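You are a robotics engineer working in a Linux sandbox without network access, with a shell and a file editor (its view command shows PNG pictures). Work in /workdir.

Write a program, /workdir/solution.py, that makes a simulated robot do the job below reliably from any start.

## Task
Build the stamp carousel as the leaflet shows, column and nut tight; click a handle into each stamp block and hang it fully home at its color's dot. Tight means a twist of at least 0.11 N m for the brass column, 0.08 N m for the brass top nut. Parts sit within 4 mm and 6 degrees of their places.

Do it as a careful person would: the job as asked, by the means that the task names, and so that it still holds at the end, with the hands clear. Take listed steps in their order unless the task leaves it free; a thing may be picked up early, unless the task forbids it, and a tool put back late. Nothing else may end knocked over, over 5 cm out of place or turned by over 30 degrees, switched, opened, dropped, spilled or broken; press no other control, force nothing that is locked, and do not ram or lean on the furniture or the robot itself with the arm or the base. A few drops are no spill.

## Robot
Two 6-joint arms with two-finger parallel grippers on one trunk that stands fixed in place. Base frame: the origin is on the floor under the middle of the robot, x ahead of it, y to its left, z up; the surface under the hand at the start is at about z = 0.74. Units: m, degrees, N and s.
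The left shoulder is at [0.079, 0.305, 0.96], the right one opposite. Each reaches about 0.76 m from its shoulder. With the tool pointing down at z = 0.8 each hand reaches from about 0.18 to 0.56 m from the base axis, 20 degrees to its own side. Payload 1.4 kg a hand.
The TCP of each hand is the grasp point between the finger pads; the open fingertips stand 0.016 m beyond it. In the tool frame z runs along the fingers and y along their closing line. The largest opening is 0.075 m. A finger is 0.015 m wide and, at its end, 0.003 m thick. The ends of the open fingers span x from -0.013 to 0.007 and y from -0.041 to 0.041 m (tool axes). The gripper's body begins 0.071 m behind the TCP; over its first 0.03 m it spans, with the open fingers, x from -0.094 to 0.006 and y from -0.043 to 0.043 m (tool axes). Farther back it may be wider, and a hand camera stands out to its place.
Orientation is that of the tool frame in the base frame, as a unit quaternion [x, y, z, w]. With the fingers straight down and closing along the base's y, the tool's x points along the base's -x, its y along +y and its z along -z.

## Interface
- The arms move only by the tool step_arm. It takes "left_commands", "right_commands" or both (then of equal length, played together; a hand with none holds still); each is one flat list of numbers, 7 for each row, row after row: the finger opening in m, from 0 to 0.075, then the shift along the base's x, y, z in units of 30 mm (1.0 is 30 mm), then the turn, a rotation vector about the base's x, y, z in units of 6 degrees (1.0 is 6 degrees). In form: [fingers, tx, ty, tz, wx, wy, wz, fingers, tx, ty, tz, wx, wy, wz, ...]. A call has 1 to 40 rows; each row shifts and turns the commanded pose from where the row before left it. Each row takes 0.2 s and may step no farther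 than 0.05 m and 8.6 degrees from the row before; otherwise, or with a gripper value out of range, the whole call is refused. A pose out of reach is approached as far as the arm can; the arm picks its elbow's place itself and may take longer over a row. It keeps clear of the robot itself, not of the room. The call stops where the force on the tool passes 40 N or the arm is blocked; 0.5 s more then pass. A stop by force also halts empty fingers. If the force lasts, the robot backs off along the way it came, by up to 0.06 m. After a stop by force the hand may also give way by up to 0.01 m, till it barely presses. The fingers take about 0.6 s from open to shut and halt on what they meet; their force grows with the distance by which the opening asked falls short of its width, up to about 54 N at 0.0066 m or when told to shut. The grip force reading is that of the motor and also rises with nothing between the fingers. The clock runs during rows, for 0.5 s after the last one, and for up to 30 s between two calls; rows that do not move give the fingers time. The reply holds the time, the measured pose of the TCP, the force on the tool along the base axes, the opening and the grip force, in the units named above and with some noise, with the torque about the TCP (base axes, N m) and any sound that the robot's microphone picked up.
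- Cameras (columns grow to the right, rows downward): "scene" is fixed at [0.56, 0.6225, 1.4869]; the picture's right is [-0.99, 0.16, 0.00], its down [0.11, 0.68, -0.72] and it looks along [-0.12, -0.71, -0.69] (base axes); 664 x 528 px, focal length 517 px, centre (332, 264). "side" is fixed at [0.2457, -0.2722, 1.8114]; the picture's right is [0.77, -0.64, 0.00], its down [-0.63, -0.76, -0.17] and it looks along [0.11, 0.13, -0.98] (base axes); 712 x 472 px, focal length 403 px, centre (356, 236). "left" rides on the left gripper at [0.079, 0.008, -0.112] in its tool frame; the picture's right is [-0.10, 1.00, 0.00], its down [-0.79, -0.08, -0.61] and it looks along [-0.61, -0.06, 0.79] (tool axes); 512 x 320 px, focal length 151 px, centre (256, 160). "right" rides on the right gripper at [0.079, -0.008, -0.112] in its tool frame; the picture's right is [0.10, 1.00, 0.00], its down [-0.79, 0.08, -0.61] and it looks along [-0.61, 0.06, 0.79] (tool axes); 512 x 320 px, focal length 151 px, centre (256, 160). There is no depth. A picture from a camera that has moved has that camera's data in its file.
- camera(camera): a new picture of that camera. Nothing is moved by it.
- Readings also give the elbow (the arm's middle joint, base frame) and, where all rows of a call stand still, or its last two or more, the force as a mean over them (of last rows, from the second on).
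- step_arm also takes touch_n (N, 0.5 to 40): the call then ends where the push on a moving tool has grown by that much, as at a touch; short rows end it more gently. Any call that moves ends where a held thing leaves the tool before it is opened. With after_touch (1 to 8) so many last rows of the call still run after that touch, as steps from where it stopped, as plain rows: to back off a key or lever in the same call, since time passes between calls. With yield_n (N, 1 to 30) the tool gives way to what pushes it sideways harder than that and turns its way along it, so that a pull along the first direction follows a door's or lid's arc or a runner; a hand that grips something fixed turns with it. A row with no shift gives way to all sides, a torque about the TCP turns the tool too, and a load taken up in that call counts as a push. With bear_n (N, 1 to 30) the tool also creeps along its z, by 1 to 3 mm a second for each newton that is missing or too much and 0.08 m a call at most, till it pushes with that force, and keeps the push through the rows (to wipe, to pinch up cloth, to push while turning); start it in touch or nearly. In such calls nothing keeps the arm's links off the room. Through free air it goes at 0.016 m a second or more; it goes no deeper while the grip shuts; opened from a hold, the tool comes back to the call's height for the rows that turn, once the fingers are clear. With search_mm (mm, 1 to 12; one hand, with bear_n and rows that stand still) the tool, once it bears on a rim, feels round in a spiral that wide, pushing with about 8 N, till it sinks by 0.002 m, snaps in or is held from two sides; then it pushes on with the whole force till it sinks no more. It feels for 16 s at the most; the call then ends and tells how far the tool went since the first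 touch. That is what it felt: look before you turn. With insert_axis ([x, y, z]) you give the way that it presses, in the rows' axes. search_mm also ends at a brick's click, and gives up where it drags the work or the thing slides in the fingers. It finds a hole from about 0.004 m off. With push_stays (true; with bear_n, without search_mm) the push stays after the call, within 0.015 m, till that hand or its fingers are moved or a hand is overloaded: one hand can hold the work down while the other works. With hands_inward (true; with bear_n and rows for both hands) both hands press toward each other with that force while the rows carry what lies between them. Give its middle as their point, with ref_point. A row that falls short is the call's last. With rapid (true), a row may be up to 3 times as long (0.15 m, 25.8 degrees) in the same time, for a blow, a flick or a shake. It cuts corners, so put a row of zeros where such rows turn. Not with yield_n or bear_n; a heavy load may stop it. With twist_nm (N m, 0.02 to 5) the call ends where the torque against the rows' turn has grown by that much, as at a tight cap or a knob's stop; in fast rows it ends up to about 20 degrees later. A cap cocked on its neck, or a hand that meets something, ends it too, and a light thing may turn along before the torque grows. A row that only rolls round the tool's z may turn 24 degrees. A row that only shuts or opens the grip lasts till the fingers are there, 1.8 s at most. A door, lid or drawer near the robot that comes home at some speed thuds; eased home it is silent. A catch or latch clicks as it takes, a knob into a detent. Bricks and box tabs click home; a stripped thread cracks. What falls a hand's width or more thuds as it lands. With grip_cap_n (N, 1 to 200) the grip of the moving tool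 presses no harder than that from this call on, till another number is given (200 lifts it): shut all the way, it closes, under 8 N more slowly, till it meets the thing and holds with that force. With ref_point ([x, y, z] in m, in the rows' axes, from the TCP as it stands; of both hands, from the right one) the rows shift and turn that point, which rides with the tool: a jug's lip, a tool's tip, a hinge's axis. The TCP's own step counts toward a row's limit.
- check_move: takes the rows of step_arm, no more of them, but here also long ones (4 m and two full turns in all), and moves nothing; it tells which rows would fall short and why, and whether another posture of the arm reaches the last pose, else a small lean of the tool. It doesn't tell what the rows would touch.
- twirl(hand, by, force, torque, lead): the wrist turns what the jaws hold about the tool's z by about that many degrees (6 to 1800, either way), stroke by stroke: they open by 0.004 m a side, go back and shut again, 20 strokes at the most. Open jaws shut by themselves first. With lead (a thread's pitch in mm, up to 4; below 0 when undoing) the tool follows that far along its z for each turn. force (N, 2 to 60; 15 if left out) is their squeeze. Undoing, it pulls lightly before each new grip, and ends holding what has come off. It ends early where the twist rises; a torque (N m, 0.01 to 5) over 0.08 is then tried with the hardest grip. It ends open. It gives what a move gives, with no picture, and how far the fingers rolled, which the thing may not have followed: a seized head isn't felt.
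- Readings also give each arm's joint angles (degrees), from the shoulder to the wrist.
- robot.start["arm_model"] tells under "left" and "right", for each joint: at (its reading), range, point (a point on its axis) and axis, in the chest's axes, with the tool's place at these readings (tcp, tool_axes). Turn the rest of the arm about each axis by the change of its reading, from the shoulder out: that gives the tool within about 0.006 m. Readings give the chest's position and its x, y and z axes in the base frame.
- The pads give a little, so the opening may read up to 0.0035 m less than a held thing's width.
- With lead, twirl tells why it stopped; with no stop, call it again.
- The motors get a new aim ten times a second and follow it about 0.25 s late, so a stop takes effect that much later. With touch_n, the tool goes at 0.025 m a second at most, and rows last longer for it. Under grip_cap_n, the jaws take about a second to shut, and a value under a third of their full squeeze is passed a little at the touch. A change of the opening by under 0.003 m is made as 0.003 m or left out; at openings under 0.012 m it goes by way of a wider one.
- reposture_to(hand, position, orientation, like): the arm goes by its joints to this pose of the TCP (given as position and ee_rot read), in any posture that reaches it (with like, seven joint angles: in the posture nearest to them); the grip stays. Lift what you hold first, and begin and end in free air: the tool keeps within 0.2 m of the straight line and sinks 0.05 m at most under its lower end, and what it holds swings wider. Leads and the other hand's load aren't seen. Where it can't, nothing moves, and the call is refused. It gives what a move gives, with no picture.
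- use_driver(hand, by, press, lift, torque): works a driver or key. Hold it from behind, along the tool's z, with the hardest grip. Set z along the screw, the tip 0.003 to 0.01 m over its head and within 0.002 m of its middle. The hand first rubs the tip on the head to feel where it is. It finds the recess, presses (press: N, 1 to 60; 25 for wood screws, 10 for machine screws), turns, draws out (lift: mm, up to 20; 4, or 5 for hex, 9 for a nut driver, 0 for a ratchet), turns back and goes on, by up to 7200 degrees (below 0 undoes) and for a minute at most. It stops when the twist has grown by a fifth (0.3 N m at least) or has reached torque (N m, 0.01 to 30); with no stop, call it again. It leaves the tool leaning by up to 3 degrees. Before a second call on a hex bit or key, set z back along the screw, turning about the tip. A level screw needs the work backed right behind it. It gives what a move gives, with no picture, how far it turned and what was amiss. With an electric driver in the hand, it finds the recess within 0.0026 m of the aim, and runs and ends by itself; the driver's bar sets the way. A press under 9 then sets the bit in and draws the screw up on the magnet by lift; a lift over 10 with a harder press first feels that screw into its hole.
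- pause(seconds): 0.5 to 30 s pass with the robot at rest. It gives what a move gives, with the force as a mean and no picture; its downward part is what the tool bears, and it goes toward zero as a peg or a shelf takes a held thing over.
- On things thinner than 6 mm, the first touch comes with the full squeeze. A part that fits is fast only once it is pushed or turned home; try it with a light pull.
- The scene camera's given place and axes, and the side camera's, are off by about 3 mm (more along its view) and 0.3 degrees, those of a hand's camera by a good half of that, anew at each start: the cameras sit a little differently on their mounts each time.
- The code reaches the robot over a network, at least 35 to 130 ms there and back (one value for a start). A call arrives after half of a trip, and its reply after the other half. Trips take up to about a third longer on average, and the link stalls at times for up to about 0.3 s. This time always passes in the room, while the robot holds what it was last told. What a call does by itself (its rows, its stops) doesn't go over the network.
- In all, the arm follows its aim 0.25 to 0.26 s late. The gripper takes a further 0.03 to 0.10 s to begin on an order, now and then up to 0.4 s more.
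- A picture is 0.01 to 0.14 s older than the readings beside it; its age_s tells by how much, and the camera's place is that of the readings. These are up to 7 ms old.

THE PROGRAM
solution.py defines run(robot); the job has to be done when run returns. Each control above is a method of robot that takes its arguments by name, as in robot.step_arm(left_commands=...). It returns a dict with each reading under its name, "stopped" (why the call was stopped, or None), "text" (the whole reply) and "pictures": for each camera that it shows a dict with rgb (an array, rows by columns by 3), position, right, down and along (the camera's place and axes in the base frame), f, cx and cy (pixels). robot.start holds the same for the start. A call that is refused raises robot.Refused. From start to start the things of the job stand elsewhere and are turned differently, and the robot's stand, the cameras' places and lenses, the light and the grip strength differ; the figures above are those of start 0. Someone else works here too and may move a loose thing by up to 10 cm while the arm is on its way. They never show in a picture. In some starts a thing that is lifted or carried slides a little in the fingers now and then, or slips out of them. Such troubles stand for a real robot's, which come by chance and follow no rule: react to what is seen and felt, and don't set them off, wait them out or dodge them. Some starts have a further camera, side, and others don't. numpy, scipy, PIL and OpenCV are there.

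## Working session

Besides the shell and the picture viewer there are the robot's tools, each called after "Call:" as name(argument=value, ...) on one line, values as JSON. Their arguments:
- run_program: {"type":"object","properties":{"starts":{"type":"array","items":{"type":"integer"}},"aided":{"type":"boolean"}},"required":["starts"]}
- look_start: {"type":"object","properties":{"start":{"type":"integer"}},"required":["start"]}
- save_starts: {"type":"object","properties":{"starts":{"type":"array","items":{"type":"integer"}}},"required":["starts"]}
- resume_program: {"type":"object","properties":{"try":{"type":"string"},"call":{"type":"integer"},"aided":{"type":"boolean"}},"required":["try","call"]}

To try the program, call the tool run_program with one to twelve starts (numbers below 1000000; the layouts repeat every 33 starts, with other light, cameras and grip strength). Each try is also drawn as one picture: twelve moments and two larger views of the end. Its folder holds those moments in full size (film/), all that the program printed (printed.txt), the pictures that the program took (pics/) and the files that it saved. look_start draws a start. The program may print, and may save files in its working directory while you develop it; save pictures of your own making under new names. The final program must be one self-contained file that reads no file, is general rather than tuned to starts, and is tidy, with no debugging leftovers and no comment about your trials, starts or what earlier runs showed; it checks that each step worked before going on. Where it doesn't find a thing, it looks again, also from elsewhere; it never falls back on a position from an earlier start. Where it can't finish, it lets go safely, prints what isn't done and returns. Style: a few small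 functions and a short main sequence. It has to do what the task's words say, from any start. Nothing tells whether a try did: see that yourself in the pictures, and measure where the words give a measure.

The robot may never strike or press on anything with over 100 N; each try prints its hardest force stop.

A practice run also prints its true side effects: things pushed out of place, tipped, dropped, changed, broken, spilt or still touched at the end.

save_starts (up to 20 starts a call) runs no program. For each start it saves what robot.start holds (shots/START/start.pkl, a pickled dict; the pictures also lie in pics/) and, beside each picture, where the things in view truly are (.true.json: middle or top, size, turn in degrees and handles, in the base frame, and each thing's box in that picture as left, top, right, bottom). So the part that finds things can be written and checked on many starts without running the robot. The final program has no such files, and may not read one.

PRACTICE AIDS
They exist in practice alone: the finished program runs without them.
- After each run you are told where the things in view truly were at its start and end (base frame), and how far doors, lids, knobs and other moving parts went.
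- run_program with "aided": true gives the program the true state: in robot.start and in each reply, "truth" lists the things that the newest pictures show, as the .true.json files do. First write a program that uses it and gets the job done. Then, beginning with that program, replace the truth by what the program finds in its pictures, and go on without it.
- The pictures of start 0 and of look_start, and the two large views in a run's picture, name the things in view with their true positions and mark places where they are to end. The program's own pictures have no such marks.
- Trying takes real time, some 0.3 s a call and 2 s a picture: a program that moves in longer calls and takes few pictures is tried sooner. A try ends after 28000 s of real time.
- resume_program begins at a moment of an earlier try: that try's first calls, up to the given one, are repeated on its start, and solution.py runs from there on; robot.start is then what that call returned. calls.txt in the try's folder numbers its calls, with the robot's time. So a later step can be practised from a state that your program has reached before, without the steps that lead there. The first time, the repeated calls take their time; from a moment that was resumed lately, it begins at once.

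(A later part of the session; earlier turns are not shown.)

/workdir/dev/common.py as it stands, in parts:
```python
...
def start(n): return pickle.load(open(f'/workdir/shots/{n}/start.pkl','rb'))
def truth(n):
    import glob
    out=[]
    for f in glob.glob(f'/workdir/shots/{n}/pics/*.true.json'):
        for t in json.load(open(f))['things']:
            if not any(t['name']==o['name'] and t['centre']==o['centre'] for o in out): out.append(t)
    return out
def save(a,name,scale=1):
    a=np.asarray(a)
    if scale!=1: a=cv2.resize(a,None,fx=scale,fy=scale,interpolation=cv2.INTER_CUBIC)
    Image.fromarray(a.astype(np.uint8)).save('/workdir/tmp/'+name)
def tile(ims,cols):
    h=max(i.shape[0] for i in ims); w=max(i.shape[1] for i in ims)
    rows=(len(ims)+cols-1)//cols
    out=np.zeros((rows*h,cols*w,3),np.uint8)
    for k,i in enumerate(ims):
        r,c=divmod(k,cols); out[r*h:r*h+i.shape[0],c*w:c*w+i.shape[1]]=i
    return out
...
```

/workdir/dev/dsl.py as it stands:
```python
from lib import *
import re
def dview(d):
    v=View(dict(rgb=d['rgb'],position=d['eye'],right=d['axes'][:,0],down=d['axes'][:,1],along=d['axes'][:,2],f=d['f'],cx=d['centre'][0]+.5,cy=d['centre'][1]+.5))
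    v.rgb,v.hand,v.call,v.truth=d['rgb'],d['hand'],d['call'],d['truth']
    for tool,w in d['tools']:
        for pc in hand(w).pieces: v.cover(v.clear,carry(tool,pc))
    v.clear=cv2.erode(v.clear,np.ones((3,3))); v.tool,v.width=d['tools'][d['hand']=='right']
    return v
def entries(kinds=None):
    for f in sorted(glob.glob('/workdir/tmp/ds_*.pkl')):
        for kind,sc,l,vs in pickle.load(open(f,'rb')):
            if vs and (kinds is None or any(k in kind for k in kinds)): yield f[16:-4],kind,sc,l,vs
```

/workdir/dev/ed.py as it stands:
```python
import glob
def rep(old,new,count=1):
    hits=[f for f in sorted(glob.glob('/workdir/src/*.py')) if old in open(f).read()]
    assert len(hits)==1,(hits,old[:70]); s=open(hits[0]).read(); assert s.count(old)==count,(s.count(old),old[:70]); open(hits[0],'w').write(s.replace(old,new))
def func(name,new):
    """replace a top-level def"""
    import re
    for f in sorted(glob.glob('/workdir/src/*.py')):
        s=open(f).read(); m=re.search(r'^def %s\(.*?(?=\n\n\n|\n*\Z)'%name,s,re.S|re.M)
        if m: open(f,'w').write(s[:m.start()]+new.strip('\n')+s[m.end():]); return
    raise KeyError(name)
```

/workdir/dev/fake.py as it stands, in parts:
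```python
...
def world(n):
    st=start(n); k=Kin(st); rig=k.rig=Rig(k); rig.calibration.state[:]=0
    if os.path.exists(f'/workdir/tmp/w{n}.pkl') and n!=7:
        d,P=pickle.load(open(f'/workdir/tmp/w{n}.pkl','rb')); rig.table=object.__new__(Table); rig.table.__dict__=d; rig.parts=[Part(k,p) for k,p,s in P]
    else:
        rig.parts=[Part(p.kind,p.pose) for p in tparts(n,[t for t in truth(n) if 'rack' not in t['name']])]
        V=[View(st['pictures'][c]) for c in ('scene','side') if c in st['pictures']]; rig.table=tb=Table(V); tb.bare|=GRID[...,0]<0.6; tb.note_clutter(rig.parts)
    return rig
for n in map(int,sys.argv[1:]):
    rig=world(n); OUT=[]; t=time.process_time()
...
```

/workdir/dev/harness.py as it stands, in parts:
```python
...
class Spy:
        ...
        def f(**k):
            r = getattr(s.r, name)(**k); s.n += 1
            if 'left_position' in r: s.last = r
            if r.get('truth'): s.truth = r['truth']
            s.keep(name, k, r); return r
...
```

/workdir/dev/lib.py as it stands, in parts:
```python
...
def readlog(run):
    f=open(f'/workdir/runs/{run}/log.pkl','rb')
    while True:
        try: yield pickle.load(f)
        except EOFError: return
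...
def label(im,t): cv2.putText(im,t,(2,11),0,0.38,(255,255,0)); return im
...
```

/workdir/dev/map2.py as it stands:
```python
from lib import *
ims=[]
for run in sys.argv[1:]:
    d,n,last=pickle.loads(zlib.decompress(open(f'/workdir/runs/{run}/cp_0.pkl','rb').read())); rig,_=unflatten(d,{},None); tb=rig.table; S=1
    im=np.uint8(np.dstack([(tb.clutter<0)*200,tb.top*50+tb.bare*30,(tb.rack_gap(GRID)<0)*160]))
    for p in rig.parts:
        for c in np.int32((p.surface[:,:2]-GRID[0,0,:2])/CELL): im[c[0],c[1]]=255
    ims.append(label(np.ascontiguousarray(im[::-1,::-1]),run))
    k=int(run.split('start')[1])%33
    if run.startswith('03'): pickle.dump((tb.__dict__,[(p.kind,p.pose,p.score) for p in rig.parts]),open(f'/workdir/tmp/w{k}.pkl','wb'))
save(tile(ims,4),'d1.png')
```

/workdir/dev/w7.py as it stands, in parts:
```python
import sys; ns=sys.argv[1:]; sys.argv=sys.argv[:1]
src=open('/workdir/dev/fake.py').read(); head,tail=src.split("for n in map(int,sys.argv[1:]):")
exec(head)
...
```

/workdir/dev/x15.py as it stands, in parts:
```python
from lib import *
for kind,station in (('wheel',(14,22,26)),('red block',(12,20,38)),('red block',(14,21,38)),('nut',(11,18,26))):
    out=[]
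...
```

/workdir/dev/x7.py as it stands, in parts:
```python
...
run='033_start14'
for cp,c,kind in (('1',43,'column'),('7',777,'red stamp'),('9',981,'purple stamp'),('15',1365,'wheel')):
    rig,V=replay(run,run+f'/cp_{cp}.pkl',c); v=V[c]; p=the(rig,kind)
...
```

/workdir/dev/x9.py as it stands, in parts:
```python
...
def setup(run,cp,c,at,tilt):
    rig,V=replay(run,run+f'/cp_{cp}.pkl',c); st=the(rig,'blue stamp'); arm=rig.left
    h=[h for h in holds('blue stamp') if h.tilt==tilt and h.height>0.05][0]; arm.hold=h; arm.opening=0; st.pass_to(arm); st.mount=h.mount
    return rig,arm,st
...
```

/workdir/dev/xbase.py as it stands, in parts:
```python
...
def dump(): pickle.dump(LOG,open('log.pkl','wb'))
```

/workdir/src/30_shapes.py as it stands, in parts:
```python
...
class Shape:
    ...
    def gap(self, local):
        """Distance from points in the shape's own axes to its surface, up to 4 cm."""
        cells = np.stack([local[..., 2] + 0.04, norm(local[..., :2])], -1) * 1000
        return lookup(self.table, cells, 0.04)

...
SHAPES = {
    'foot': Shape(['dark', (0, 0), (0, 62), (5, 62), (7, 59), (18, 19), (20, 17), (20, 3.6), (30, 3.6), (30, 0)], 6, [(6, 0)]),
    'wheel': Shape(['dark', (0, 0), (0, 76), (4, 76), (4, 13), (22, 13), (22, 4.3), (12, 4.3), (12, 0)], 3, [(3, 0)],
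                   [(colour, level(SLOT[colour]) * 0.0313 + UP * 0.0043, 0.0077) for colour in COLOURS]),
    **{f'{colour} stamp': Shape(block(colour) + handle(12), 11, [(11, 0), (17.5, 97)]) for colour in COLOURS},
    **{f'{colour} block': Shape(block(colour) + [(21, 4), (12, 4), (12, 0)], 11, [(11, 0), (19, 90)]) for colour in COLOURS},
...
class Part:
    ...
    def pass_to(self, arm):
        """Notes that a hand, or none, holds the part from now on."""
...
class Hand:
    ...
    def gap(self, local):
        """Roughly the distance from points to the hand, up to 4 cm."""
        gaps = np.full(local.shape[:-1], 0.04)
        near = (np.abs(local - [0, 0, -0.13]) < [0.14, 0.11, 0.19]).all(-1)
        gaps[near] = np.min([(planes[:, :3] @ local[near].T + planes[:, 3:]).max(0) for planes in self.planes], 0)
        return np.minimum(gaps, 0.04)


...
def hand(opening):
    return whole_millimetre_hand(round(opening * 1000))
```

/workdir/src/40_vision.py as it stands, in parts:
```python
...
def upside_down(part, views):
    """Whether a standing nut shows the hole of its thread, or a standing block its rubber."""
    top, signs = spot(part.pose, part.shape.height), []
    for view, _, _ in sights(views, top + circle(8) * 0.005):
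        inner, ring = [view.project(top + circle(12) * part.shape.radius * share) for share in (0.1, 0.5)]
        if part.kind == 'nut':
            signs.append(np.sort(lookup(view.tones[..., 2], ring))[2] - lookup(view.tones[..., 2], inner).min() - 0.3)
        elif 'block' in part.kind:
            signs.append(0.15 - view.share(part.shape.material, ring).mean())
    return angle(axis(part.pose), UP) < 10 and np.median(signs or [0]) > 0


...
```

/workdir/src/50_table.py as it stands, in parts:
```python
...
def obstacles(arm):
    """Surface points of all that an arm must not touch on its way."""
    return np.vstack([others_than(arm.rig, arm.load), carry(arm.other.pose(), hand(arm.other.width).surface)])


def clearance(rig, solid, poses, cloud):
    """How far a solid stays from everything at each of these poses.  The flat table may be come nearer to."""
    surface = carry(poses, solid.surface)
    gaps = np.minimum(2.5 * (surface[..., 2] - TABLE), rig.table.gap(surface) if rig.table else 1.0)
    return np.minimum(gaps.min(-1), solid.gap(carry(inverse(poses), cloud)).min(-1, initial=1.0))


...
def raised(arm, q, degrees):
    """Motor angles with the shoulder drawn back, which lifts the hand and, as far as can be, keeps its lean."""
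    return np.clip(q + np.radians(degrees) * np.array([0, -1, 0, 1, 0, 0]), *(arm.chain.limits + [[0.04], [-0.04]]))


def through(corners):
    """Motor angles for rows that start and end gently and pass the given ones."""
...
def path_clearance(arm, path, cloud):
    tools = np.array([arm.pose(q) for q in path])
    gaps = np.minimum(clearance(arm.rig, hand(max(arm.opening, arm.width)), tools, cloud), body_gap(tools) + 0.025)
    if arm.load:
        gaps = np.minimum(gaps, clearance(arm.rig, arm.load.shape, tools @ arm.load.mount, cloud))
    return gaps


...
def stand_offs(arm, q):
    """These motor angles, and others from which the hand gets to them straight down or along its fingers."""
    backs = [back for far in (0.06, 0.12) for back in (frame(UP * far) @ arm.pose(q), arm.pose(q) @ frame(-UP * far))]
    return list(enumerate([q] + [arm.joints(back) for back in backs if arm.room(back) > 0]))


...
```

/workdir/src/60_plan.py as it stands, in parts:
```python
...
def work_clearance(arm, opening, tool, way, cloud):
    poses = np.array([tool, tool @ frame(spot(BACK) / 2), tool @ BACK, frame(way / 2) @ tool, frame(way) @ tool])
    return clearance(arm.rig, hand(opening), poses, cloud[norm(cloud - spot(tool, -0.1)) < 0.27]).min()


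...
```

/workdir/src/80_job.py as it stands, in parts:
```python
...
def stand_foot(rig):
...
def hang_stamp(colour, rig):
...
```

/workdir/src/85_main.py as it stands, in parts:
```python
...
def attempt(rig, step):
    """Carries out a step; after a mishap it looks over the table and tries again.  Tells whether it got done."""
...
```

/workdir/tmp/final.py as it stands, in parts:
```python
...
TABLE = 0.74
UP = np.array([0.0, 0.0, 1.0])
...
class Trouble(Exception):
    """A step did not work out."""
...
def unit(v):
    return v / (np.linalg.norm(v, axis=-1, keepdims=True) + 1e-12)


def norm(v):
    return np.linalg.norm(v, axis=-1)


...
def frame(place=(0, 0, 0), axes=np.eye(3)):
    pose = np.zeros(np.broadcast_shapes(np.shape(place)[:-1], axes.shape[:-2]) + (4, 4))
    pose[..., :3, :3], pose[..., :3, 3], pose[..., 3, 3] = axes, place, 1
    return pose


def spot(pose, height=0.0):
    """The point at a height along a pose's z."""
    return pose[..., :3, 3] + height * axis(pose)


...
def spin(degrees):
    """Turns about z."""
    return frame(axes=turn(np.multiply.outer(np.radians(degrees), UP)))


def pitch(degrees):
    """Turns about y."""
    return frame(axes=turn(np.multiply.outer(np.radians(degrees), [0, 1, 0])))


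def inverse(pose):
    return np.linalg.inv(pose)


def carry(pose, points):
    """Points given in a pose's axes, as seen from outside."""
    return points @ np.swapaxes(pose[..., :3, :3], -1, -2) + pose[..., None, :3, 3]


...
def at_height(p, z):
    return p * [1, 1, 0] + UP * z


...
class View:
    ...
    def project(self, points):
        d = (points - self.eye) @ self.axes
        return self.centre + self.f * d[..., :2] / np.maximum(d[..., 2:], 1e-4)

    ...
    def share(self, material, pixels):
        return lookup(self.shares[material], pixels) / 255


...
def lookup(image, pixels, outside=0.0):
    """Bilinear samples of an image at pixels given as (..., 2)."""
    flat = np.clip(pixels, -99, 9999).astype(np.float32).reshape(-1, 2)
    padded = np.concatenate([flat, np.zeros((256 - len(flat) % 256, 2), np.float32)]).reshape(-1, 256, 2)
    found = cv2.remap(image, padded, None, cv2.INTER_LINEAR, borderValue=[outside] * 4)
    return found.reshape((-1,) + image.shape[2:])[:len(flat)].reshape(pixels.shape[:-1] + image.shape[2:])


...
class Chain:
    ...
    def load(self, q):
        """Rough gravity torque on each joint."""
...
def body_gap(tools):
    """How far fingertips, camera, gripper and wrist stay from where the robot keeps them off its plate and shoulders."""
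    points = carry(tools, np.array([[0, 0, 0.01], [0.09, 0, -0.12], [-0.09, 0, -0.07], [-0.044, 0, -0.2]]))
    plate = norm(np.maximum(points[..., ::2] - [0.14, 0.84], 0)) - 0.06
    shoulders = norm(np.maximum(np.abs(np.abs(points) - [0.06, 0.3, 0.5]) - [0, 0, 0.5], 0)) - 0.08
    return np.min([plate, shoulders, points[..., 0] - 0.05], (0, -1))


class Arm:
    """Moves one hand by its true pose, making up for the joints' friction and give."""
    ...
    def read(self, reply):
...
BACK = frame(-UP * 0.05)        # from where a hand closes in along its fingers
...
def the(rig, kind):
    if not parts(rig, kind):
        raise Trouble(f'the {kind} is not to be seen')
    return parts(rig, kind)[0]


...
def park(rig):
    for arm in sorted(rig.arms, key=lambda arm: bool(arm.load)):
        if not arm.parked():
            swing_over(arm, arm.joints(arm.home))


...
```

```bash
cd /workdir/dev && sed -i 's/^OUT=\[\]$/OUT=[]; search.__globals__["upside_down"]=upside_down/' x11.py && python x11.py
```

```text
flipped 10 [0.211 0.004 0.751] [ 0. -0. -1.] 0.4595945622641776
flipped 20 [0.211 0.005 0.751] [-0. -0. -1.] 0.3346663021829058
flipped 31 [0.21  0.005 0.751] [ 0. -0. -1.] 0.40713459882564246
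029_start1 red 0.99 ora 0.78 yel 0.99 gre 0.99 blu 0.99 pur 0.99 nut False
029_start2 red 0.99 ora 0.99 yel 0.99 gre 0.98 blu 0.83 pur 0.99 nut False
029_start5 red 0.99 ora 0.99 yel 0.99 gre 0.99 blu 0.99 pur 0.99 nut False
030_start10 red 0.99 ora 0.99 yel 0.42 gre 0.98 blu 0.98 pur 0.99 nut False
030_start11 red 0.99 ora 0.99 yel 0.99 gre 0.99 blu 0.99 pur 0.99 nut False
030_start3 red 0.99 ora 0.99 yel 0.98 gre 0.99 blu 0.90 pur 0.99 nut False
030_start6 red 0.99 ora 0.99 yel 0.99 gre 0.99 blu 0.99 pur 0.99 nut False
030_start9 red 0.99 ora 0.99 yel 0.98 gre 0.99 blu 0.99 pur 0.99 nut False
031_start0 red 0.99 ora 0.98 yel 0.99 gre 0.99 blu 0.99 pur 0.99 nut False
031_start12 red 0.99 ora 0.98 yel 0.96 gre 0.99 blu 0.99 pur 0.99 nut False
031_start13 red 0.99 ora 0.99 yel 0.92 gre 0.99 blu 0.99 pur 0.99 nut False
031_start15 red 0.99 ora 0.98 yel 0.98 gre 0.99 blu 0.99 pur 0.99 nut False
031_start21 red 0.99 ora 0.99 yel 0.99 gre 0.99 blu 1.00 pur 0.99 nut False
031_start31 red 0.99 ora 0.99 yel 0.96 gre 0.99 blu 0.99 pur 0.98 nut False
031_start4 red 0.98 ora 0.98 yel 0.99 gre 0.99 blu 0.99 pur 0.99 nut False
031_start5 red 0.99 ora 0.98 yel 0.99 gre 0.99 blu 0.99 pur 0.99 nut False
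031_start7 red 0.99 ora 0.97 yel 0.99 gre 0.99 blu 0.99 pur 0.99 nut False
```

```bash
cd /workdir && python - <<'EOF'
import sys; sys.path.insert(0,'/workdir/dev')
from ed import *
rep("signs.append(0.15 - view.share(part.shape.material, ring).mean())","signs.append((view.share('dark', ring) - view.share(part.shape.material, ring)).mean() - 0.3)")
EOF
cat > dev/fake2.py <<'EOF'
"""odd poses: python fake2.py N"""
src=open('/workdir/dev/fake.py').read(); exec(src[:src.index('for n in map(int')])
n=int(sys.argv[1]); rig=world(n); OUT=[]; rig.robot.step=''
stand_foot(rig); f=the(rig,'foot')
for k,z in (('column',.02),('wheel',.105),('nut',0)):
    if z: p=the(rig,k); p.pose=frame(spot(f.pose,z)); p.built=p.sure=True
f.built=f.sure=True
def lay(p,h,t,yaw): p.pose=frame(at_height(p.middle,TABLE+h/1000))@spin(yaw)@pitch(t)@frame(-UP*p.shape.middle)
import copy
def trial(name,setup,step):
    global OUT
    keep=[(p,p.kind,p.shape,p.pose.copy()) for p in rig.parts]; stock=list(rig.stock)
    setup(); OUT=[]; t=time.process_time(); ok=attempt(rig,step); print(name,ok,'cpu%.0f'%(time.process_time()-t),*OUT,flush=True)
    for a in rig.arms:
        a.mishaps=[]
        if a.load: a.load.pass_to(None)
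    park(rig); rig.parts=[k[0] for k in keep]; rig.stock=stock
    for p,k,s,pose in keep:
        p.kind,p.shape,p.pose,p.missed=k,s,pose,False
        if k=='nut': p.built=p.sure=False; p.turned=0
def stamp(yaw):
    b=the(rig,'red block'); b.kind='red stamp'; b.shape=SHAPES[b.kind]; rig.stock[rig.stock.index('red block')]=b.kind; lay(b,17.5,97,yaw)
Y=float(sys.argv[2])
trial('nut lying',lambda:lay(the(rig,'nut'),13,90,Y),fit_nut)
trial('nut flipped',lambda:lay(the(rig,'nut'),12,180,Y),fit_nut)
trial('block lying',lambda:lay(the(rig,'red block'),19,90,Y),partial(click_handle,'red'))
trial('block flipped',lambda:lay(the(rig,'red block'),10,180,Y),partial(click_handle,'red'))
trial('stamp lying',lambda:stamp(Y),partial(hang_stamp,'red'))
EOF
cd dev && (timeout 560 python fake2.py 1 30 > ../tmp/f1.txt 2>&1 & timeout 560 python fake2.py 10 200 > ../tmp/f2.txt 2>&1; wait; cut -c1-220 ../tmp/f1.txt ../tmp/f2.txt)
```

```text
Trouble: no hand can take the nut where it belongs
nut lying True cpu46 nut:L23 nut:30 nut:L9 nut:R2
Trouble: no hand can take the nut where it belongs
nut flipped True cpu43 nut:R27 nut:30 nut:L6 nut:R3
block lying True cpu57 red:L20 han:R2
block flipped True cpu44 red:R27 red:L8 han:R2
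stamp lying True cpu59 redS:LR9
Trouble: no hand can take the nut where it belongs
Trouble: no hand can take the nut where it belongs
nut lying True cpu43 nut:R13 nut:30 nut:R15 nut:30 nut:R6 nut:L2
Trouble: no hand can take the nut where it belongs
Trouble: no hand can take the nut where it belongs
Trouble: no hand can take the nut where it belongs
Trouble: no hand can take the nut where it belongs
Trouble: no hand can take the nut where it belongs
nut flipped True cpu48 nut:R20 nut:30 nut:R13 nut:30 nut:R15 nut:30 nut:L14 nut:30 nut:L15 nut:30 nut:L9 nut:L2
block lying True cpu39 red:L8 red:L2 han:R1
block flipped True cpu99 red:L25 han:R1
stamp lying True cpu76 redS:LR2 redS:L4
```

```bash
cd /workdir/dev && (timeout 900 python fake.py 29 > ../tmp/f1.txt 2>&1 &) ; cat common.py | head -40; python - <<'EOF'
from lib import *
for n in (0,1,2): print([ (t['name'],t['centre']) for t in truth(n) if not any(k in t['name'] for k in ('block','handle'))])
print(os.listdir('/workdir/shots/0/pics'))
EOF
ls ../tmp/*.png | head -40
```

```text
import pickle, json, numpy as np, cv2
from PIL import Image
def start(n): return pickle.load(open(f'/workdir/shots/{n}/start.pkl','rb'))
def truth(n):
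    import glob
    out=[]
    for f in glob.glob(f'/workdir/shots/{n}/pics/*.true.json'):
        for t in json.load(open(f))['things']:
            if not any(t['name']==o['name'] and t['centre']==o['centre'] for o in out): out.append(t)
    return out
def save(a,name,scale=1):
    a=np.asarray(a)
    if scale!=1: a=cv2.resize(a,None,fx=scale,fy=scale,interpolation=cv2.INTER_CUBIC)
    Image.fromarray(a.astype(np.uint8)).save('/workdir/tmp/'+name)
def tile(ims,cols):
    h=max(i.shape[0] for i in ims); w=max(i.shape[1] for i in ims)
    rows=(len(ims)+cols-1)//cols
    out=np.zeros((rows*h,cols*w,3),np.uint8)
    for k,i in enumerate(ims):
        r,c=divmod(k,cols); out[r*h:r*h+i.shape[0],c*w:c*w+i.shape[1]]=i
    return out
def project(pic,P):
    d=np.asarray(P,float)-pic['position']
    z=d@pic['along']
    return np.stack([pic['cx']+pic['f']*(d@pic['right'])/z,pic['cy']+pic['f']*(d@pic['down'])/z],-1)
def ortho(pic,z,x0,x1,y0,y1,res):
    xs=np.arange(x1,x0,-res); ys=np.arange(y1,y0,-res)
    X,Y=np.meshgrid(xs,ys,indexing='ij')
    uv=project(pic,np.stack([X,Y,np.full_like(X,z)],-1)).astype(np.float32)
    return cv2.remap(pic['rgb'],uv[...,0]-0.5,uv[...,1]-0.5,cv2.INTER_CUBIC)
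def load(run):
    import glob
    return pickle.load(open(glob.glob(f'/workdir/runs/{run}*/log.pkl')[0],'rb'))
def pics(log,cam):
    out=[]; last=None
    for n,k,r in log:
        if 'left_position' in r: last=r
        if cam in r.get('pictures',{}): out.append((r['pictures'][cam],last,k,r))
    return out
def recam(pic,P,half,n=400,up=(0,0,1),interp=cv2.INTER_CUBIC):
[('carousel foot', [0.411, -0.119, 0.755]), ('slotted wheel', [0.576, -0.345, 0.751]), ('brass column', [0.581, -0.061, 0.754]), ('brass top nut', [0.39, -0.495, 0.752])]
[('carousel foot', [0.451, -0.095, 0.755]), ('slotted wheel', [0.581, -0.45, 0.751]), ('brass column', [0.494, -0.258, 0.754]), ('brass top nut', [0.335, -0.21, 0.752])]
[('carousel foot', [0.357, 0.062, 0.755]), ('slotted wheel', [0.636, -0.382, 0.751]), ('brass column', [0.617, 0.082, 0.754]), ('brass top nut', [0.563, -0.17, 0.752])]
['000_scene.png', '000_left.json', '000_left.png', '000_side.true.json', '000_scene.json', '000_scene.true.json', '000_right.true.json', '000_right.png', '000_left.true.json', '000_side.json', '000_right.json', '000_side.png']
../tmp/a.png
../tmp/b.png
../tmp/calls.png
../tmp/d1.png
../tmp/d1_a.png
../tmp/d1_b.png
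../tmp/d2.png
../tmp/fz.png
../tmp/leaf.png
../tmp/m1.png
../tmp/n1.png
```

```bash
cd /workdir/dev && python - <<'EOF'
from lib import *
ims=[]
for n in (0,1,2,3,4,5):
    ims.append(label(start(n)['pictures']['scene']['rgb'].copy(),str(n)))
save(tile(ims,3),'a.png',0.8)
EOF
```

```text
(no output)
```

View /workdir/tmp/leaf.png

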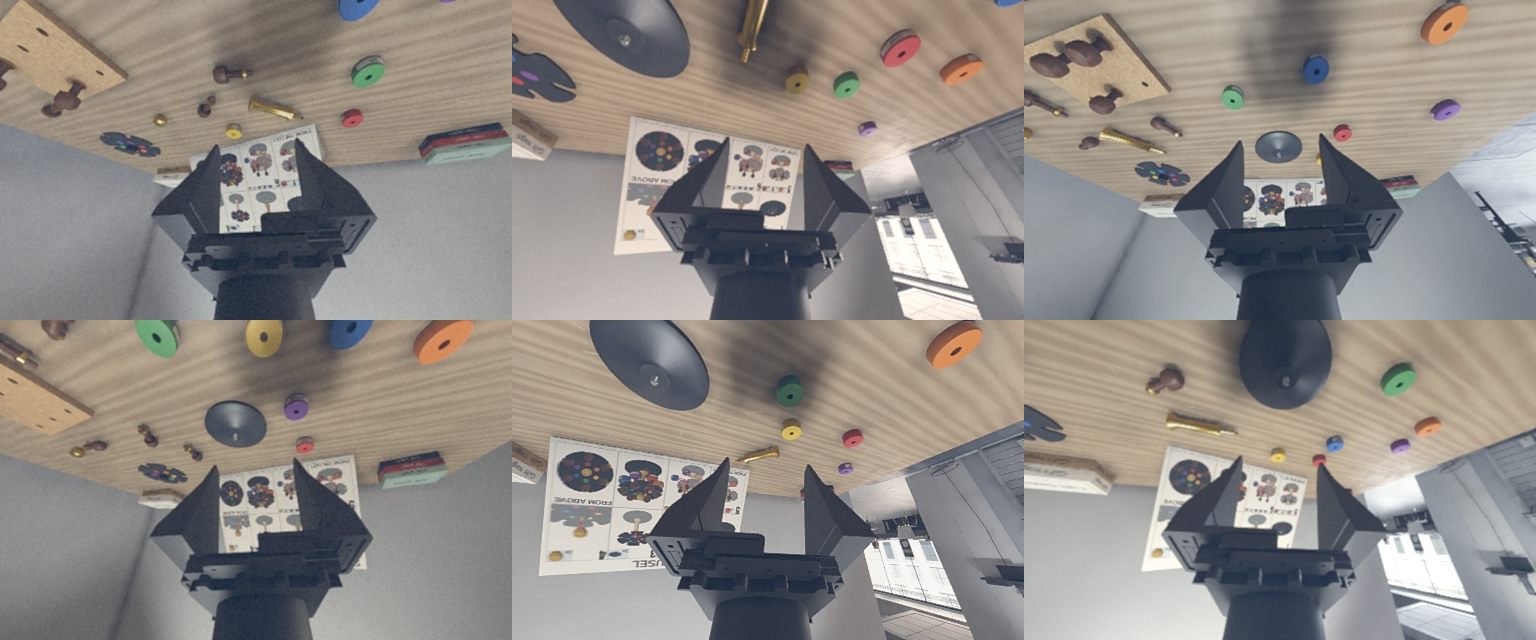

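```bash
cd /workdir/dev && cat > x16.py <<'EOF'
from lib import *
ims=[]
for run in ['034_start%d'%n for n in (3,14,19,20,24,26,27,28)]+['033_start%d'%n for n in (1,2,21,32)]:
    best=(0,None)
    for i,(nm,k,x) in enumerate(readlog(run)):
        if nm!='camera' or k['camera']=='scene': continue
        p=x['pictures'][k['camera']]; 
        if p['position'][0]<0.45: continue
        d=dict(p); P=np.array([0.83,-0.12,0.83]); r=P-p['position']
        u=project(p,P)
        if r@p['along']<0.05 or not(40<u[0]<470 and 30<u[1]<290): continue
        # virtual view
        z=unit(r); xx=unit(np.cross(z,UP)); yy=np.cross(z,xx); s=np.linspace(-1,1,96); G=P+0.25*(s[None,:,None]*xx+0.6*s[:,None,None]*yy)
        im=lookup(p['rgb'],project(p,G)); w=((im.min(-1)>150)&(np.ptp(im,axis=-1)<28)).mean()-2*(im.max(-1)<50).mean()
        sc=(w+0.3)/norm(r)
        if sc>best[0]: best=(sc,(p,P,xx,yy))
    if best[1]:
        p,P,xx,yy=best[1]; G=P+0.25*(np.linspace(-1,1,500)[None,:,None]*xx+0.6*np.linspace(-1,1,300)[:,None,None]*yy)
        u=project(p,G).astype(np.float32); ims.append(label(cv2.remap(p['rgb'],u[...,0],u[...,1],cv2.INTER_CUBIC),run))
save(tile(ims,3),'a.png')
EOF
python x16.py
```

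```text
(no output)
```

View /workdir/tmp/a.png

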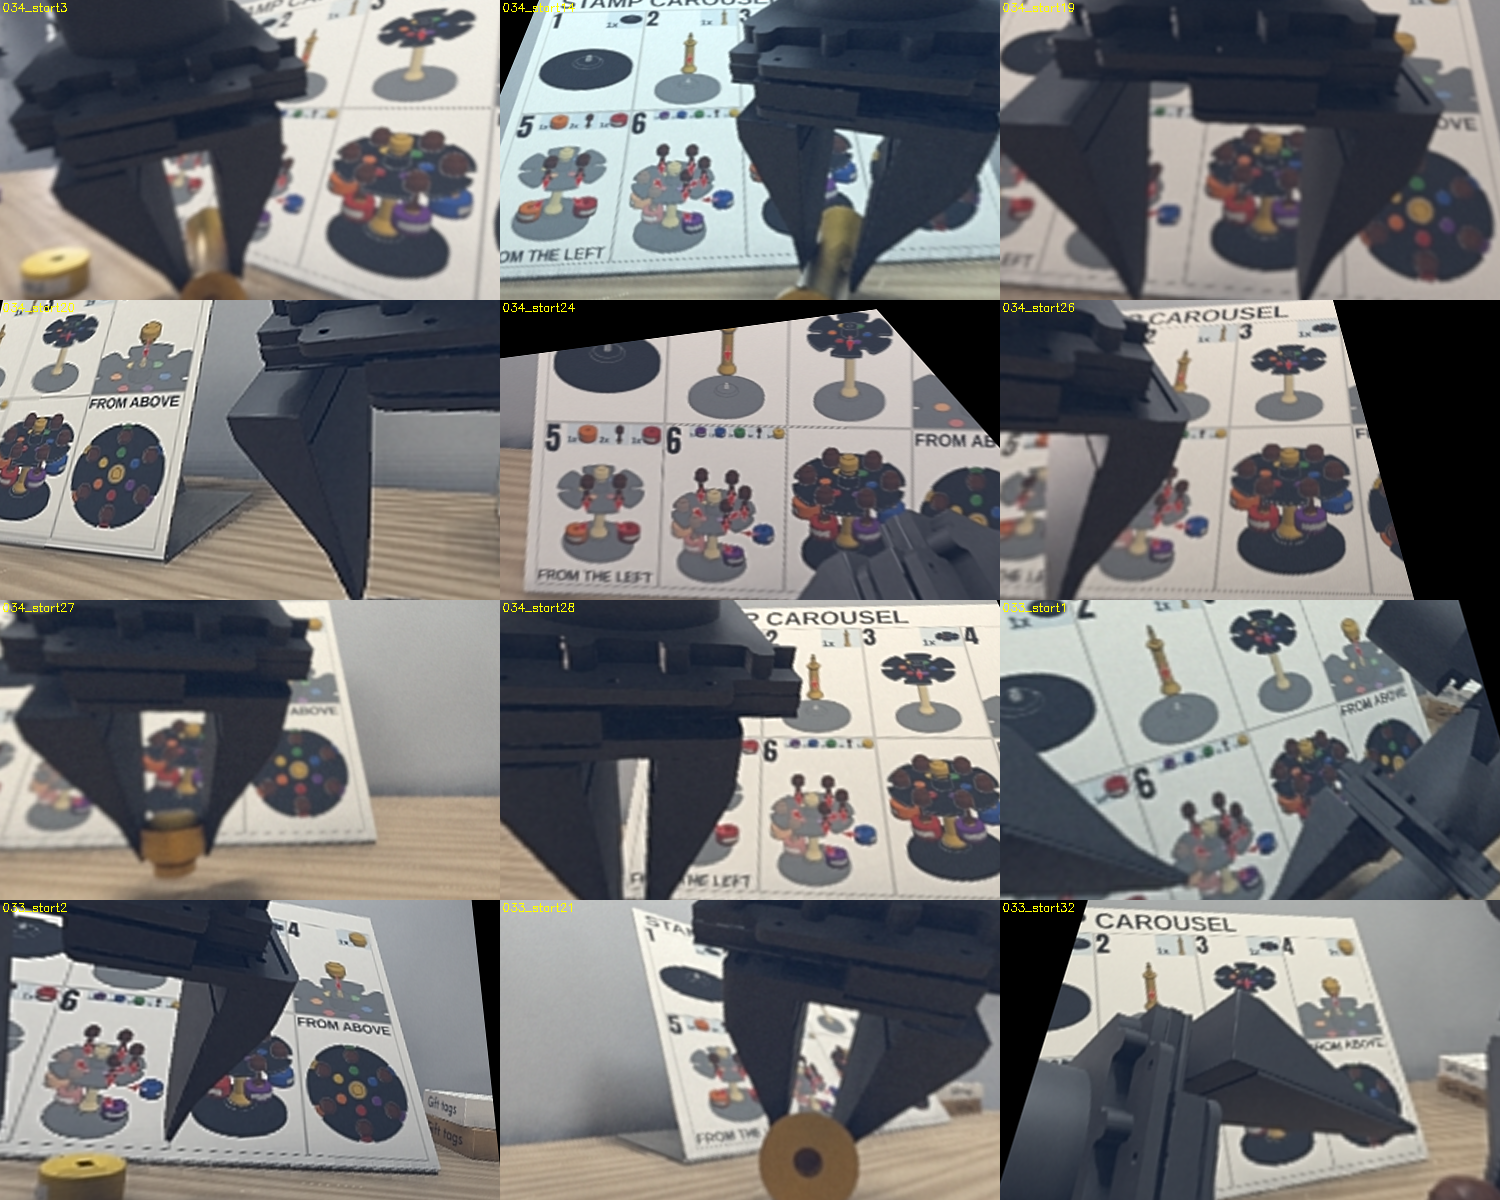

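```bash
cd /workdir/dev && python map2.py 034_start29 034_start25 034_start30 034_start18 2>&1 | tail -4; timeout 560 python fake.py 23 2>&1 | cut -c1-400; cat ../tmp/f1.txt | cut -c1-400
```

```text
23 l [0.41 0.14] t1272 cpu178 gre:L1 foo:R8 col:RL5 whe:R5 nut:R1 nut:L2 han:RL3 oraS:L3 red:L5 han:R1 redS:L4 pur:L7 han:RL3 purS:L3 blu:L3 han:RL3 bluS:L3 han:RL3 greS:L3 yel:L4 han:LR3 yelS:L3
29 l [0.43 0.14] t1099 cpu221 gre:L2 foo:R8 col:RL7 whe:R8 whe:L4 nut:R3 nut:L3 han:RL3 oraS:L4 red:L5 **click a handle into the red block: the left hand finds no free way** red:L5 **hang the red stamp: the left hand finds no free way** han:RL4 purS:L4 blu:L5 han:R1 bluS:L4 han:RL4 greS:L3 yel:R7 han:R1 yelS:R4 **check the stamps: the red stamp is not to be seen**
```

```bash
cd /workdir/dev && cat > fake3.py <<'EOF'
"""python fake3.py N colour...: carousel set up at once, then these stamps"""
import traceback
src=open('/workdir/dev/fake.py').read(); exec(src[:src.index('for n in map(int')])
n=int(sys.argv[1]); rig=world(n); OUT=[]; rig.robot.step=''
stand_foot(rig); f=the(rig,'foot')
for k,z in (('column',.02),('wheel',.105),('nut',.1285)):
    p=the(rig,k); p.pose=frame(spot(f.pose,z))@spin(float(os.environ.get('YAW',0))); p.built=p.sure=True
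f.built=f.sure=True
_so=swing_over
def swing_over(arm,goal):
    t=time.process_time()
    try: _so(arm,goal)
    except Trouble:
        cloud=obstacles(arm); print('   FAIL',arm.name,arm.load and arm.load.kind,'from',spot(arm.pose()),np.degrees(arm.q).round(),'to',spot(arm.pose(goal)),np.degrees(goal).round(),'ends',path_clearance(arm,[arm.q,goal],cloud)); raise
    if time.process_time()-t>1.5: print('   slow',arm.name,arm.load and arm.load.kind,'%.0f'%(time.process_time()-t),spot(arm.pose()))
for c in sys.argv[2:]:
    try: hang_stamp(c,rig)
    except Trouble: print(*[f.name for f in traceback.extract_tb(sys.exc_info()[2])]); break
print(*OUT)
EOF
mv ../tmp/w29.pkl ../tmp/w29.new; V=1 timeout 500 python fake3.py 29 red 2>&1 | cut -c1-250 | tail -20; mv ../tmp/w29.new ../tmp/w29.pkl
```

```text
    route handle [ 0.44 -0.37  0.79] 30.0  0.6s
    route handle [ 0.59 -0.2   0.75] 30.0  0.7s
    route handle [ 0.49 -0.31  0.79] 30.0  0.6s
    route handle [ 0.59 -0.37  0.75] 30.0  0.4s
    route red block [0.68 0.12 0.75] 5.1 L s18 t50 o58 c0.9 2.2s
   slow right None 17 [ 0.22 -0.35  0.95]
   slow left None 18 [0.643 0.14  0.791]
   slow left red block 38 [ 0.453 -0.027  0.799]
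    route handle [ 0.42 -0.18  0.75] 4.8 R s11 t-75 o32 c1.3 | L s47 t10 o41 c1.2 0.6s
    route handle [ 0.43 -0.32  0.79] 1.3 R s47 t10 o41 c1.1 0.3s
    route handle [ 0.44 -0.37  0.79] 1.3 R s47 t10 o41 c1.1 0.2s
    route handle [ 0.59 -0.2   0.75] 4.1 R s11 t105 o32 c1.1 | L s47 t10 o41 c1.2 0.7s
    route handle [ 0.49 -0.31  0.79] 1.3 R s47 t10 o41 c1.1 0.2s
    route handle [ 0.59 -0.37  0.75] 4.8 R s11 t-90 o32 c1.1 | L s47 t10 o41 c1.2 0.4s
    route handle [ 0.44 -0.37  0.79] 1.3 R s47 t10 o41 c1.1 0.2s
   rim  [ 5.3 -9.1  0. ] [0.8 0.6 0.6]
   peck [0. 0. 0.] [ 0. -0. -8.] [0.8 0.6 0.6]
    route red stamp [ 0.46 -0.03  0.75] 4.2 L s59 t20 o45 c2.5 6.6s
   slow left red stamp 17 [0.541 0.141 0.872]
gre:L2 foo:R8 red:L5 han:R1 redS:L4
```

```bash
cd /workdir/dev && cat > fake3.py <<'EOF'
"""python fake3.py N colour...: carousel set up at once, then these stamps"""
import traceback
src=open('/workdir/dev/fake.py').read(); exec(src[:src.index('for n in map(int')])
n=int(sys.argv[1]); rig=world(n); OUT=[]; rig.robot.step=''
_so=swing_over; _f=Arm.follow; LAST=[]
def follow(arm,path,push=None): LAST[:]=[arm.q.copy(),path]; _f(arm,path,push)
Arm.follow=follow
def swing_over(arm,goal):
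    t=time.process_time(); cloud=obstacles(arm); q0=arm.q.copy()
    try: _so(arm,goal)
    except Trouble:
        print('   FAIL',arm.name,arm.load and arm.load.kind,'from',spot(arm.pose()),np.degrees(arm.q).round(),'to',spot(arm.pose(goal)),np.degrees(goal).round(),'ends',path_clearance(arm,[arm.q,goal],cloud)); raise
    if time.process_time()-t>1.5:
        P=LAST[1]; T=np.array([arm.pose(q) for q in P]); print('   slow',arm.name,arm.load and arm.load.kind,'%.0f'%(time.process_time()-t),spot(arm.pose(q0)),spot(arm.pose()))
        print('      gaps',*(path_clearance(arm,P,cloud)*1000).round().astype(int)); print('      body',*((body_gap(T)+.025)*1000).round().astype(int)); print('      apart',*np.degrees(np.minimum(np.abs(P-q0).max(1),np.abs(P-goal).max(1))).round().astype(int))
stand_foot(rig); f=the(rig,'foot')
for k,z in (('column',.02),('wheel',.105),('nut',.1285)):
    p=the(rig,k); p.pose=frame(spot(f.pose,z))@spin(float(os.environ.get('YAW',0))); p.built=p.sure=True
f.built=f.sure=True
for c in sys.argv[2:]:
    try: hang_stamp(c,rig)
    except Trouble: print(*[f.name for f in traceback.extract_tb(sys.exc_info()[2])]); break
print(*OUT)
EOF
timeout 500 python fake3.py 29 red 2>&1 | cut -c1-250 | tail -30
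```

```text
   slow right None 19 [0.407 0.114 0.822] [ 0.22 -0.35  0.95]
      gaps -7 -3 7 33 40 40 40 40 40 40 40 40 40 40 40 40 40 40 40 40 40 40
      body 145 149 155 168 186 201 212 219 201 178 156 136 117 99 84 72 63 55 54 54 55 56
      apart 1 4 7 12 16 21 26 30 35 37 32 27 23 18 13 8 11 12 7 4 1 0
   FAIL left None from [0.22 0.35 0.95] [-14. -13. 123.  70.  90. -14.] to [0.645 0.136 0.791] [14. 56. 79. -4. 81. -8.] ends [0.04  0.013]
<module> hang_stamp click_handle move fetch take take pick grasp travel swing_over swing_over
gre:L1 foo:R8 red:L5
```

```bash
cd /workdir/dev && python - <<'EOF'
s=open('fake3.py').read()
s=s.replace("path_clearance(arm,[arm.q,goal],cloud)); raise","path_clearance(arm,[arm.q,goal],cloud)); pickle.dump((arm.name,arm.q,goal,cloud,rig.table.__dict__,arm.opening,arm.width),open('/workdir/tmp/fail.pkl','wb')); raise")
s=s.replace("for c in sys.argv[2:]:","park(rig)\nfor c in sys.argv[2:]:").replace("stand_foot(rig); f=","stand_foot(rig); park(rig); f=")
open('fake3.py','w').write(s)
EOF
timeout 500 python fake3.py 29 red 2>&1 | cut -c1-250 | tail -8
cat > x17.py <<'EOF'
src=open('/workdir/dev/fake.py').read(); exec(src[:src.index('for n in map(int')])
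rig=world(29); name,q,goal,cloud,td,op,w=pickle.load(open('/workdir/tmp/fail.pkl','rb')); arm=getattr(rig,name); arm.q=q; arm.opening=op; arm.width=w; rig.table.__dict__=td
print(op,w,[(i,np.degrees(x).round()) for i,x in stand_offs(arm,goal)])
for i,end in stand_offs(arm,goal):
  for second in (0,13):
    P=through([q,q,raised(arm,q,13),raised(arm,end,second),end,goal]); T=np.array([arm.pose(x) for x in P]); S=carry(T,hand(max(op,w)).surface)
    print(i,second,'parts',*(hand(max(op,w)).gap(carry(inverse(T),cloud)).min(-1)*1000).round().astype(int)[-14:],'| table',*(rig.table.gap(S).min(-1)*1000).round().astype(int)[-14:])
EOF
python x17.py
```

```text
   FAIL left None from [0.22 0.35 0.95] [-14. -13. 123.  70.  90. -14.] to [0.645 0.136 0.791] [14. 56. 79. -4. 81. -8.] ends [0.04  0.013]
<module> hang_stamp click_handle move fetch take take pick grasp travel swing_over swing_over
gre:L1 foo:R8 red:L5
0.057999999999999996 0.057999999999999996 [(0, array([14., 56., 79., -4., 81., -8.])), (1, array([14., 49., 76.,  5., 81., -8.])), (2, array([13., 42., 94., -6., 80., -9.])), (3, array([14., 45., 69., 16., 81., -8.])), (4, array([ 11.,  30., 106.,  -5.,  79., -10.]))]
0 0 parts 40 40 40 40 40 40 40 40 23 11 3 4 10 13 | table 434 402 372 342 314 287 261 234 207 187 168 156 147 142
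0 13 parts 40 40 40 40 40 40 40 40 37 20 -1 2 7 13 | table 424 391 358 327 295 261 232 205 181 157 149 145 143 142
1 0 parts 40 40 40 40 40 40 40 40 33 17 5 1 8 13 | table 429 397 365 334 305 276 244 216 191 169 147 141 142 142
1 13 parts 40 40 40 40 40 40 40 40 40 29 7 1 8 13 | table 418 384 350 314 280 248 218 190 166 154 144 141 142 142
2 0 parts 40 40 40 40 36 32 32 17 -1 -11 -4 3 8 13 | table 426 395 364 335 306 275 249 226 205 185 167 154 146 142
2 13 parts 40 40 40 40 40 40 40 25 3 -11 -4 3 8 13 | table 413 378 342 308 276 247 219 202 193 185 167 154 146 142
3 0 parts 40 40 40 40 40 40 40 40 40 34 8 3 8 13 | table 400 368 337 307 275 242 214 187 163 141 138 139 141 142
3 13 parts 40 40 40 40 40 40 40 40 40 34 8 3 8 13 | table 388 352 317 283 250 221 191 170 154 141 138 139 141 142
4 0 parts 40 40 38 30 27 30 10 2 -6 -9 -3 4 8 13 | table 398 367 336 308 281 258 234 215 196 179 163 152 146 142
4 13 parts 40 40 40 40 40 30 9 2 -6 -9 -3 4 8 13 | table 361 330 302 274 255 243 233 215 196 179 163 152 146 142
```

```bash
cd /workdir && python - <<'EOF'
import sys; sys.path.insert(0,'/workdir/dev')
from ed import *
func('swing_over','''def swing_over(arm, goal):
    """Moves the motors to a goal along the first of ever wider ways that is free."""
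    cloud, ends, best = obstacles(arm), np.array([arm.q, goal]), (-1.0, None)
    least = np.minimum(path_clearance(arm, ends, cloud) - 0.003, 0.025)
    pairs = sorted(product(stand_offs(arm, arm.q), stand_offs(arm, goal)), key=lambda pair: pair[0][0] + pair[1][0])
    for ((_, start), (_, end)), (first, second) in product(pairs, sorted(product((0, 6, 13, 22, 32), repeat=2), key=sum)):
        path = through([arm.q, start, raised(arm, start, first), raised(arm, end, second), end, goal])
        checks = np.vstack([path, (path[1:] + path[:-1]) / 2])
        apart = np.degrees(np.abs(checks[:, None] - ends).max(-1))
        wanted = np.minimum(least + 0.003 * np.maximum(apart - 2, 0), 0.028).min(1)
        best = max(best, ((path_clearance(arm, checks, cloud) - wanted).min(), path), key=lambda entry: entry[0])
        if best[0] > 0:
            break
    if best[0] < -0.02:
        arm.mishaps.append(arm.pose(goal))
        raise Trouble(f'the {arm.name} hand finds no free way')
    arm.follow(best[1])
''')
func('work_clearance','''def work_clearance(arm, opening, tool, way, cloud):
    """How far the hand stays from things as it comes and goes.  It need not, but had better, be free to rise."""
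    ends = np.array([tool @ BACK, frame(way) @ tool])
    poses = np.array([*frame(UP * 0.05) @ ends, *ends, tool, tool @ frame(spot(BACK) / 2), frame(way / 2) @ tool])
    gaps = clearance(arm.rig, hand(opening), poses, cloud[norm(cloud - spot(tool, -0.1)) < 0.27])
    return min(max(gaps[:2].min() - 0.006, 0.0013), gaps[2:].min())
''')
EOF
cd dev; (timeout 560 python fake3.py 25 red purple blue green yellow orange 2>&1 | cut -c1-250 | tail -12 > ../tmp/f2.txt &) ; timeout 500 python fake3.py 29 red yellow 2>&1 | cut -c1-250 | tail -12; sleep 60; cat ../tmp/f2.txt
```

```text
   slow left red stamp 23 [ 0.443 -0.025  0.849] [0.541 0.141 0.872]
      gaps 40 40 40 40 40 40 40 40 40 37 28 27 22 22 27 29
      body 201 207 216 228 240 252 263 271 278 285 290 294 283 275 270 267
      apart 1 4 9 14 20 22 26 25 22 20 17 14 9 4 1 0
gre:L1 foo:R8 red:L5 han:R1 redS:L4 yel:R7 han:R1 yelS:R4
      gaps 33 40 40 40 40 40 40 40 40 40 40 40 40 40 40 40 40 40 40 40 40 40 40 27 22 22 27 29
      body 123 130 140 156 169 168 154 141 154 170 186 200 214 226 236 245 253 264 274 284 295 306 302 294 284 275 270 267
      apart 1 4 7 12 17 22 26 31 34 36 39 41 41 39 37 34 34 33 29 26 23 20 17 15 9 4 1 0
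   slow left yellow stamp 17 [0.418 0.316 0.85 ] [0.372 0.036 0.873]
      gaps 40 40 40 40 34 27 38 40 40 40 40 40 40 40 40 40 22 19 21 18
      body 196 201 198 200 201 204 207 210 214 219 224 229 233 224 215 207 201 199 198 198
      apart 1 4 7 9 12 16 21 24 26 28 30 32 27 22 17 12 7 4 1 0
   slow left orange stamp 2 [ 0.363 -0.033  0.849] [0.483 0.034 0.872]
      gaps 40 40 40 40 40 29 22 20
      body 132 144 162 176 189 201 210 215
      apart 2 5 11 12 7 4 1 0
yel:L2 gre:L1 foo:L8 red:L3 han:R1 redS:L4 han:RL3 purS:L3 han:RL3 bluS:L3 han:RL3 greS:L3 han:RL3 yelS:L3 ora:L1 han:R1 oraS:L4
```

```bash
cd /workdir && python - <<'EOF'
import sys; sys.path.insert(0,'/workdir/dev')
from ed import *
func('swing_over','''def swing_over(arm, goal):
    """Moves the motors to a goal along the first of ever wider ways that is free enough."""
    cloud, ends, best = obstacles(arm), np.array([arm.q, goal]), (-1.0, None)
    least = np.minimum(path_clearance(arm, ends, cloud) - 0.003, 0.025)
    pairs = sorted(product(stand_offs(arm, arm.q), stand_offs(arm, goal)), key=lambda pair: pair[0][0] + pair[1][0])
    rises = sorted(product((0, 6, 13, 22, 32), repeat=2), key=sum)
    for count, (((_, start), (_, end)), (first, second)) in enumerate(product(pairs, rises)):
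        path = through([arm.q, start, raised(arm, start, first), raised(arm, end, second), end, goal])
        checks = np.vstack([path, (path[1:] + path[:-1]) / 2])
        apart = np.degrees(np.abs(checks[:, None] - ends).max(-1))
        wanted = np.minimum(least + 0.003 * np.maximum(apart - 2, 0), 0.028).min(1)
        best = max(best, ((path_clearance(arm, checks, cloud) - wanted).min(), path), key=lambda entry: entry[0])
        if best[0] > -min(0.0001 * count, 0.008):
            break
    if best[0] < -0.02:
        arm.mishaps.append(arm.pose(goal))
        raise Trouble(f'the {arm.name} hand finds no free way')
    arm.follow(best[1])
''')
EOF
cd dev; cat x9.py; (timeout 560 python fake3.py 30 red purple blue green yellow orange 2>&1 | cut -c1-250 | grep -v "body\|apart" | tail -12 > ../tmp/f2.txt &) ; timeout 500 python x9.py 2>&1 | cut -c1-250 | tail;  timeout 400 python fake3.py 12 red yellow purple 2>&1 | cut -c1-250 | grep -v "body\|apart" | tail -12; cat ../tmp/f2.txt
```

```text
from lib import *
mm0=lambda v:np.round(v*1e3).astype(int)
def note(*a): pass
def setup(run,cp,c,at,tilt):
    rig,V=replay(run,run+f'/cp_{cp}.pkl',c); st=the(rig,'blue stamp'); arm=rig.left
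    h=[h for h in holds('blue stamp') if h.tilt==tilt and h.height>0.05][0]; arm.hold=h; arm.opening=0; st.pass_to(arm); st.mount=h.mount
    return rig,arm,st
if __name__=='__main__':
  for run,cp,c,tilt in (('034_start25','11',923,20),('034_start30','11',746,10)):
    rig,arm,st=setup(run,cp,c,None,tilt); wheel=the(rig,'wheel'); goal=slot_goal(wheel,'blue')
    tool=tool_for(arm,st,st.mount,arm.hold.opening,goal); g=arm.joints(frame(goal.way)@tool); cloud=obstacles(arm)
    print(run,'from',spot(arm.pose()),np.degrees(arm.q).round(0),'to',spot(arm.pose(g)),np.degrees(g).round(0),'wheel',wheel.middle,'ends',mm0(path_clearance(arm,[arm.q,g],cloud)))
    def fol(path):
        T=np.array([arm.pose(q) for q in path]); print(' path gaps',mm0(path_clearance(arm,path,cloud))); print(' z',mm0(spot(T)[:,2])); print(' r',mm0(norm((spot(T@st.mount)-wheel.middle)[:,:2])))
    arm.follow=fol; t=time.process_time()
    try: swing_over(arm,g)
    except Trouble as e: print(e); fol(through([arm.q,raised(arm,arm.q,22),raised(arm,g,22),g]))
    print(time.process_time()-t)
034_start25 from [0.332 0.227 0.842] [ 14.  -2. 139.  19.  83. -15.] to [0.513 0.055 0.866] [29. 45. 67. 43. 88. -1.] wheel [0.437 0.134 0.848] ends [34 29]
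 path gaps [38 40 40 40 40 40 40 40 40 40 40 40 40 40 40 40 40 40 40 40 40 40 40 40 40 35 22 22 27 29]
 z [ 846  855  867  882  896  909  929  948  967  985 1003 1020 1037 1053 1068 1082 1095 1107 1119 1126 1102 1075 1045 1012  978  941  909  888  873  866]
 r [137 142 151 163 177 191 177 163 149 136 124 113 103  93  85  78  72  67  65  61  38  34  50  71  91 109 116 117 116 115]
4.612392111
034_start30 from [0.515 0.193 0.843] [14. 49. 64. 56. 90. -4.] to [0.381 0.016 0.867] [ 40.  38.  79.  65. 100.  98.] wheel [0.403 0.134 0.848] ends [22 21]
 path gaps [24 25 23 31 40 40 40 40 40 40 40 40 40 40 40 40 40 40 40 40 23 21 26 21]
 z [ 853  872  901  937  972 1005 1036 1063 1055 1048 1040 1032 1024 1016 1008  999  991  982  973  951  917  892  875  867]
 r [128 124 118 107  97  88  84  86  69  52  36  23  21  30  43  58  72  86  99 109 116 116 116 115]
4.160942139000001
   slow left red block 3 [0.727 0.169 0.799] [ 0.414 -0.032  0.799]
      gaps 19 20 24 31 25 30 40 40 40 33 27 31 29 27 31 40 40 33 27 21 20
   slow left None 9 [ 0.379 -0.013  0.788] [0.22 0.35 0.95]
      gaps 12 14 18 24 27 27 30 34 32 31 25 27 26 32 40 40 40 40 40 40 40 40 40 40 40
   slow left red stamp 2 [ 0.418 -0.032  0.849] [0.515 0.14  0.873]
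      gaps 40 40 40 40 40 40 40 40 40 40 40 40 25 23 23 25 28 29
   slow left yellow stamp 6 [0.505 0.062 0.848] [0.342 0.044 0.871]
      gaps 31 40 39 32 25 25 29 35 40 40 40 40 22 21 26 25
   slow left purple stamp 5 [ 0.409 -0.05   0.85 ] [0.46  0.242 0.873]
      gaps 40 40 40 40 40 40 40 40 40 40 40 40 40 40 40 40 40 37 21 21 26 25
blu:L1 foo:R10 red:L7 han:R1 redS:L4 han:RL3 yelS:L4 pur:L6 han:RL3 purS:L4
```

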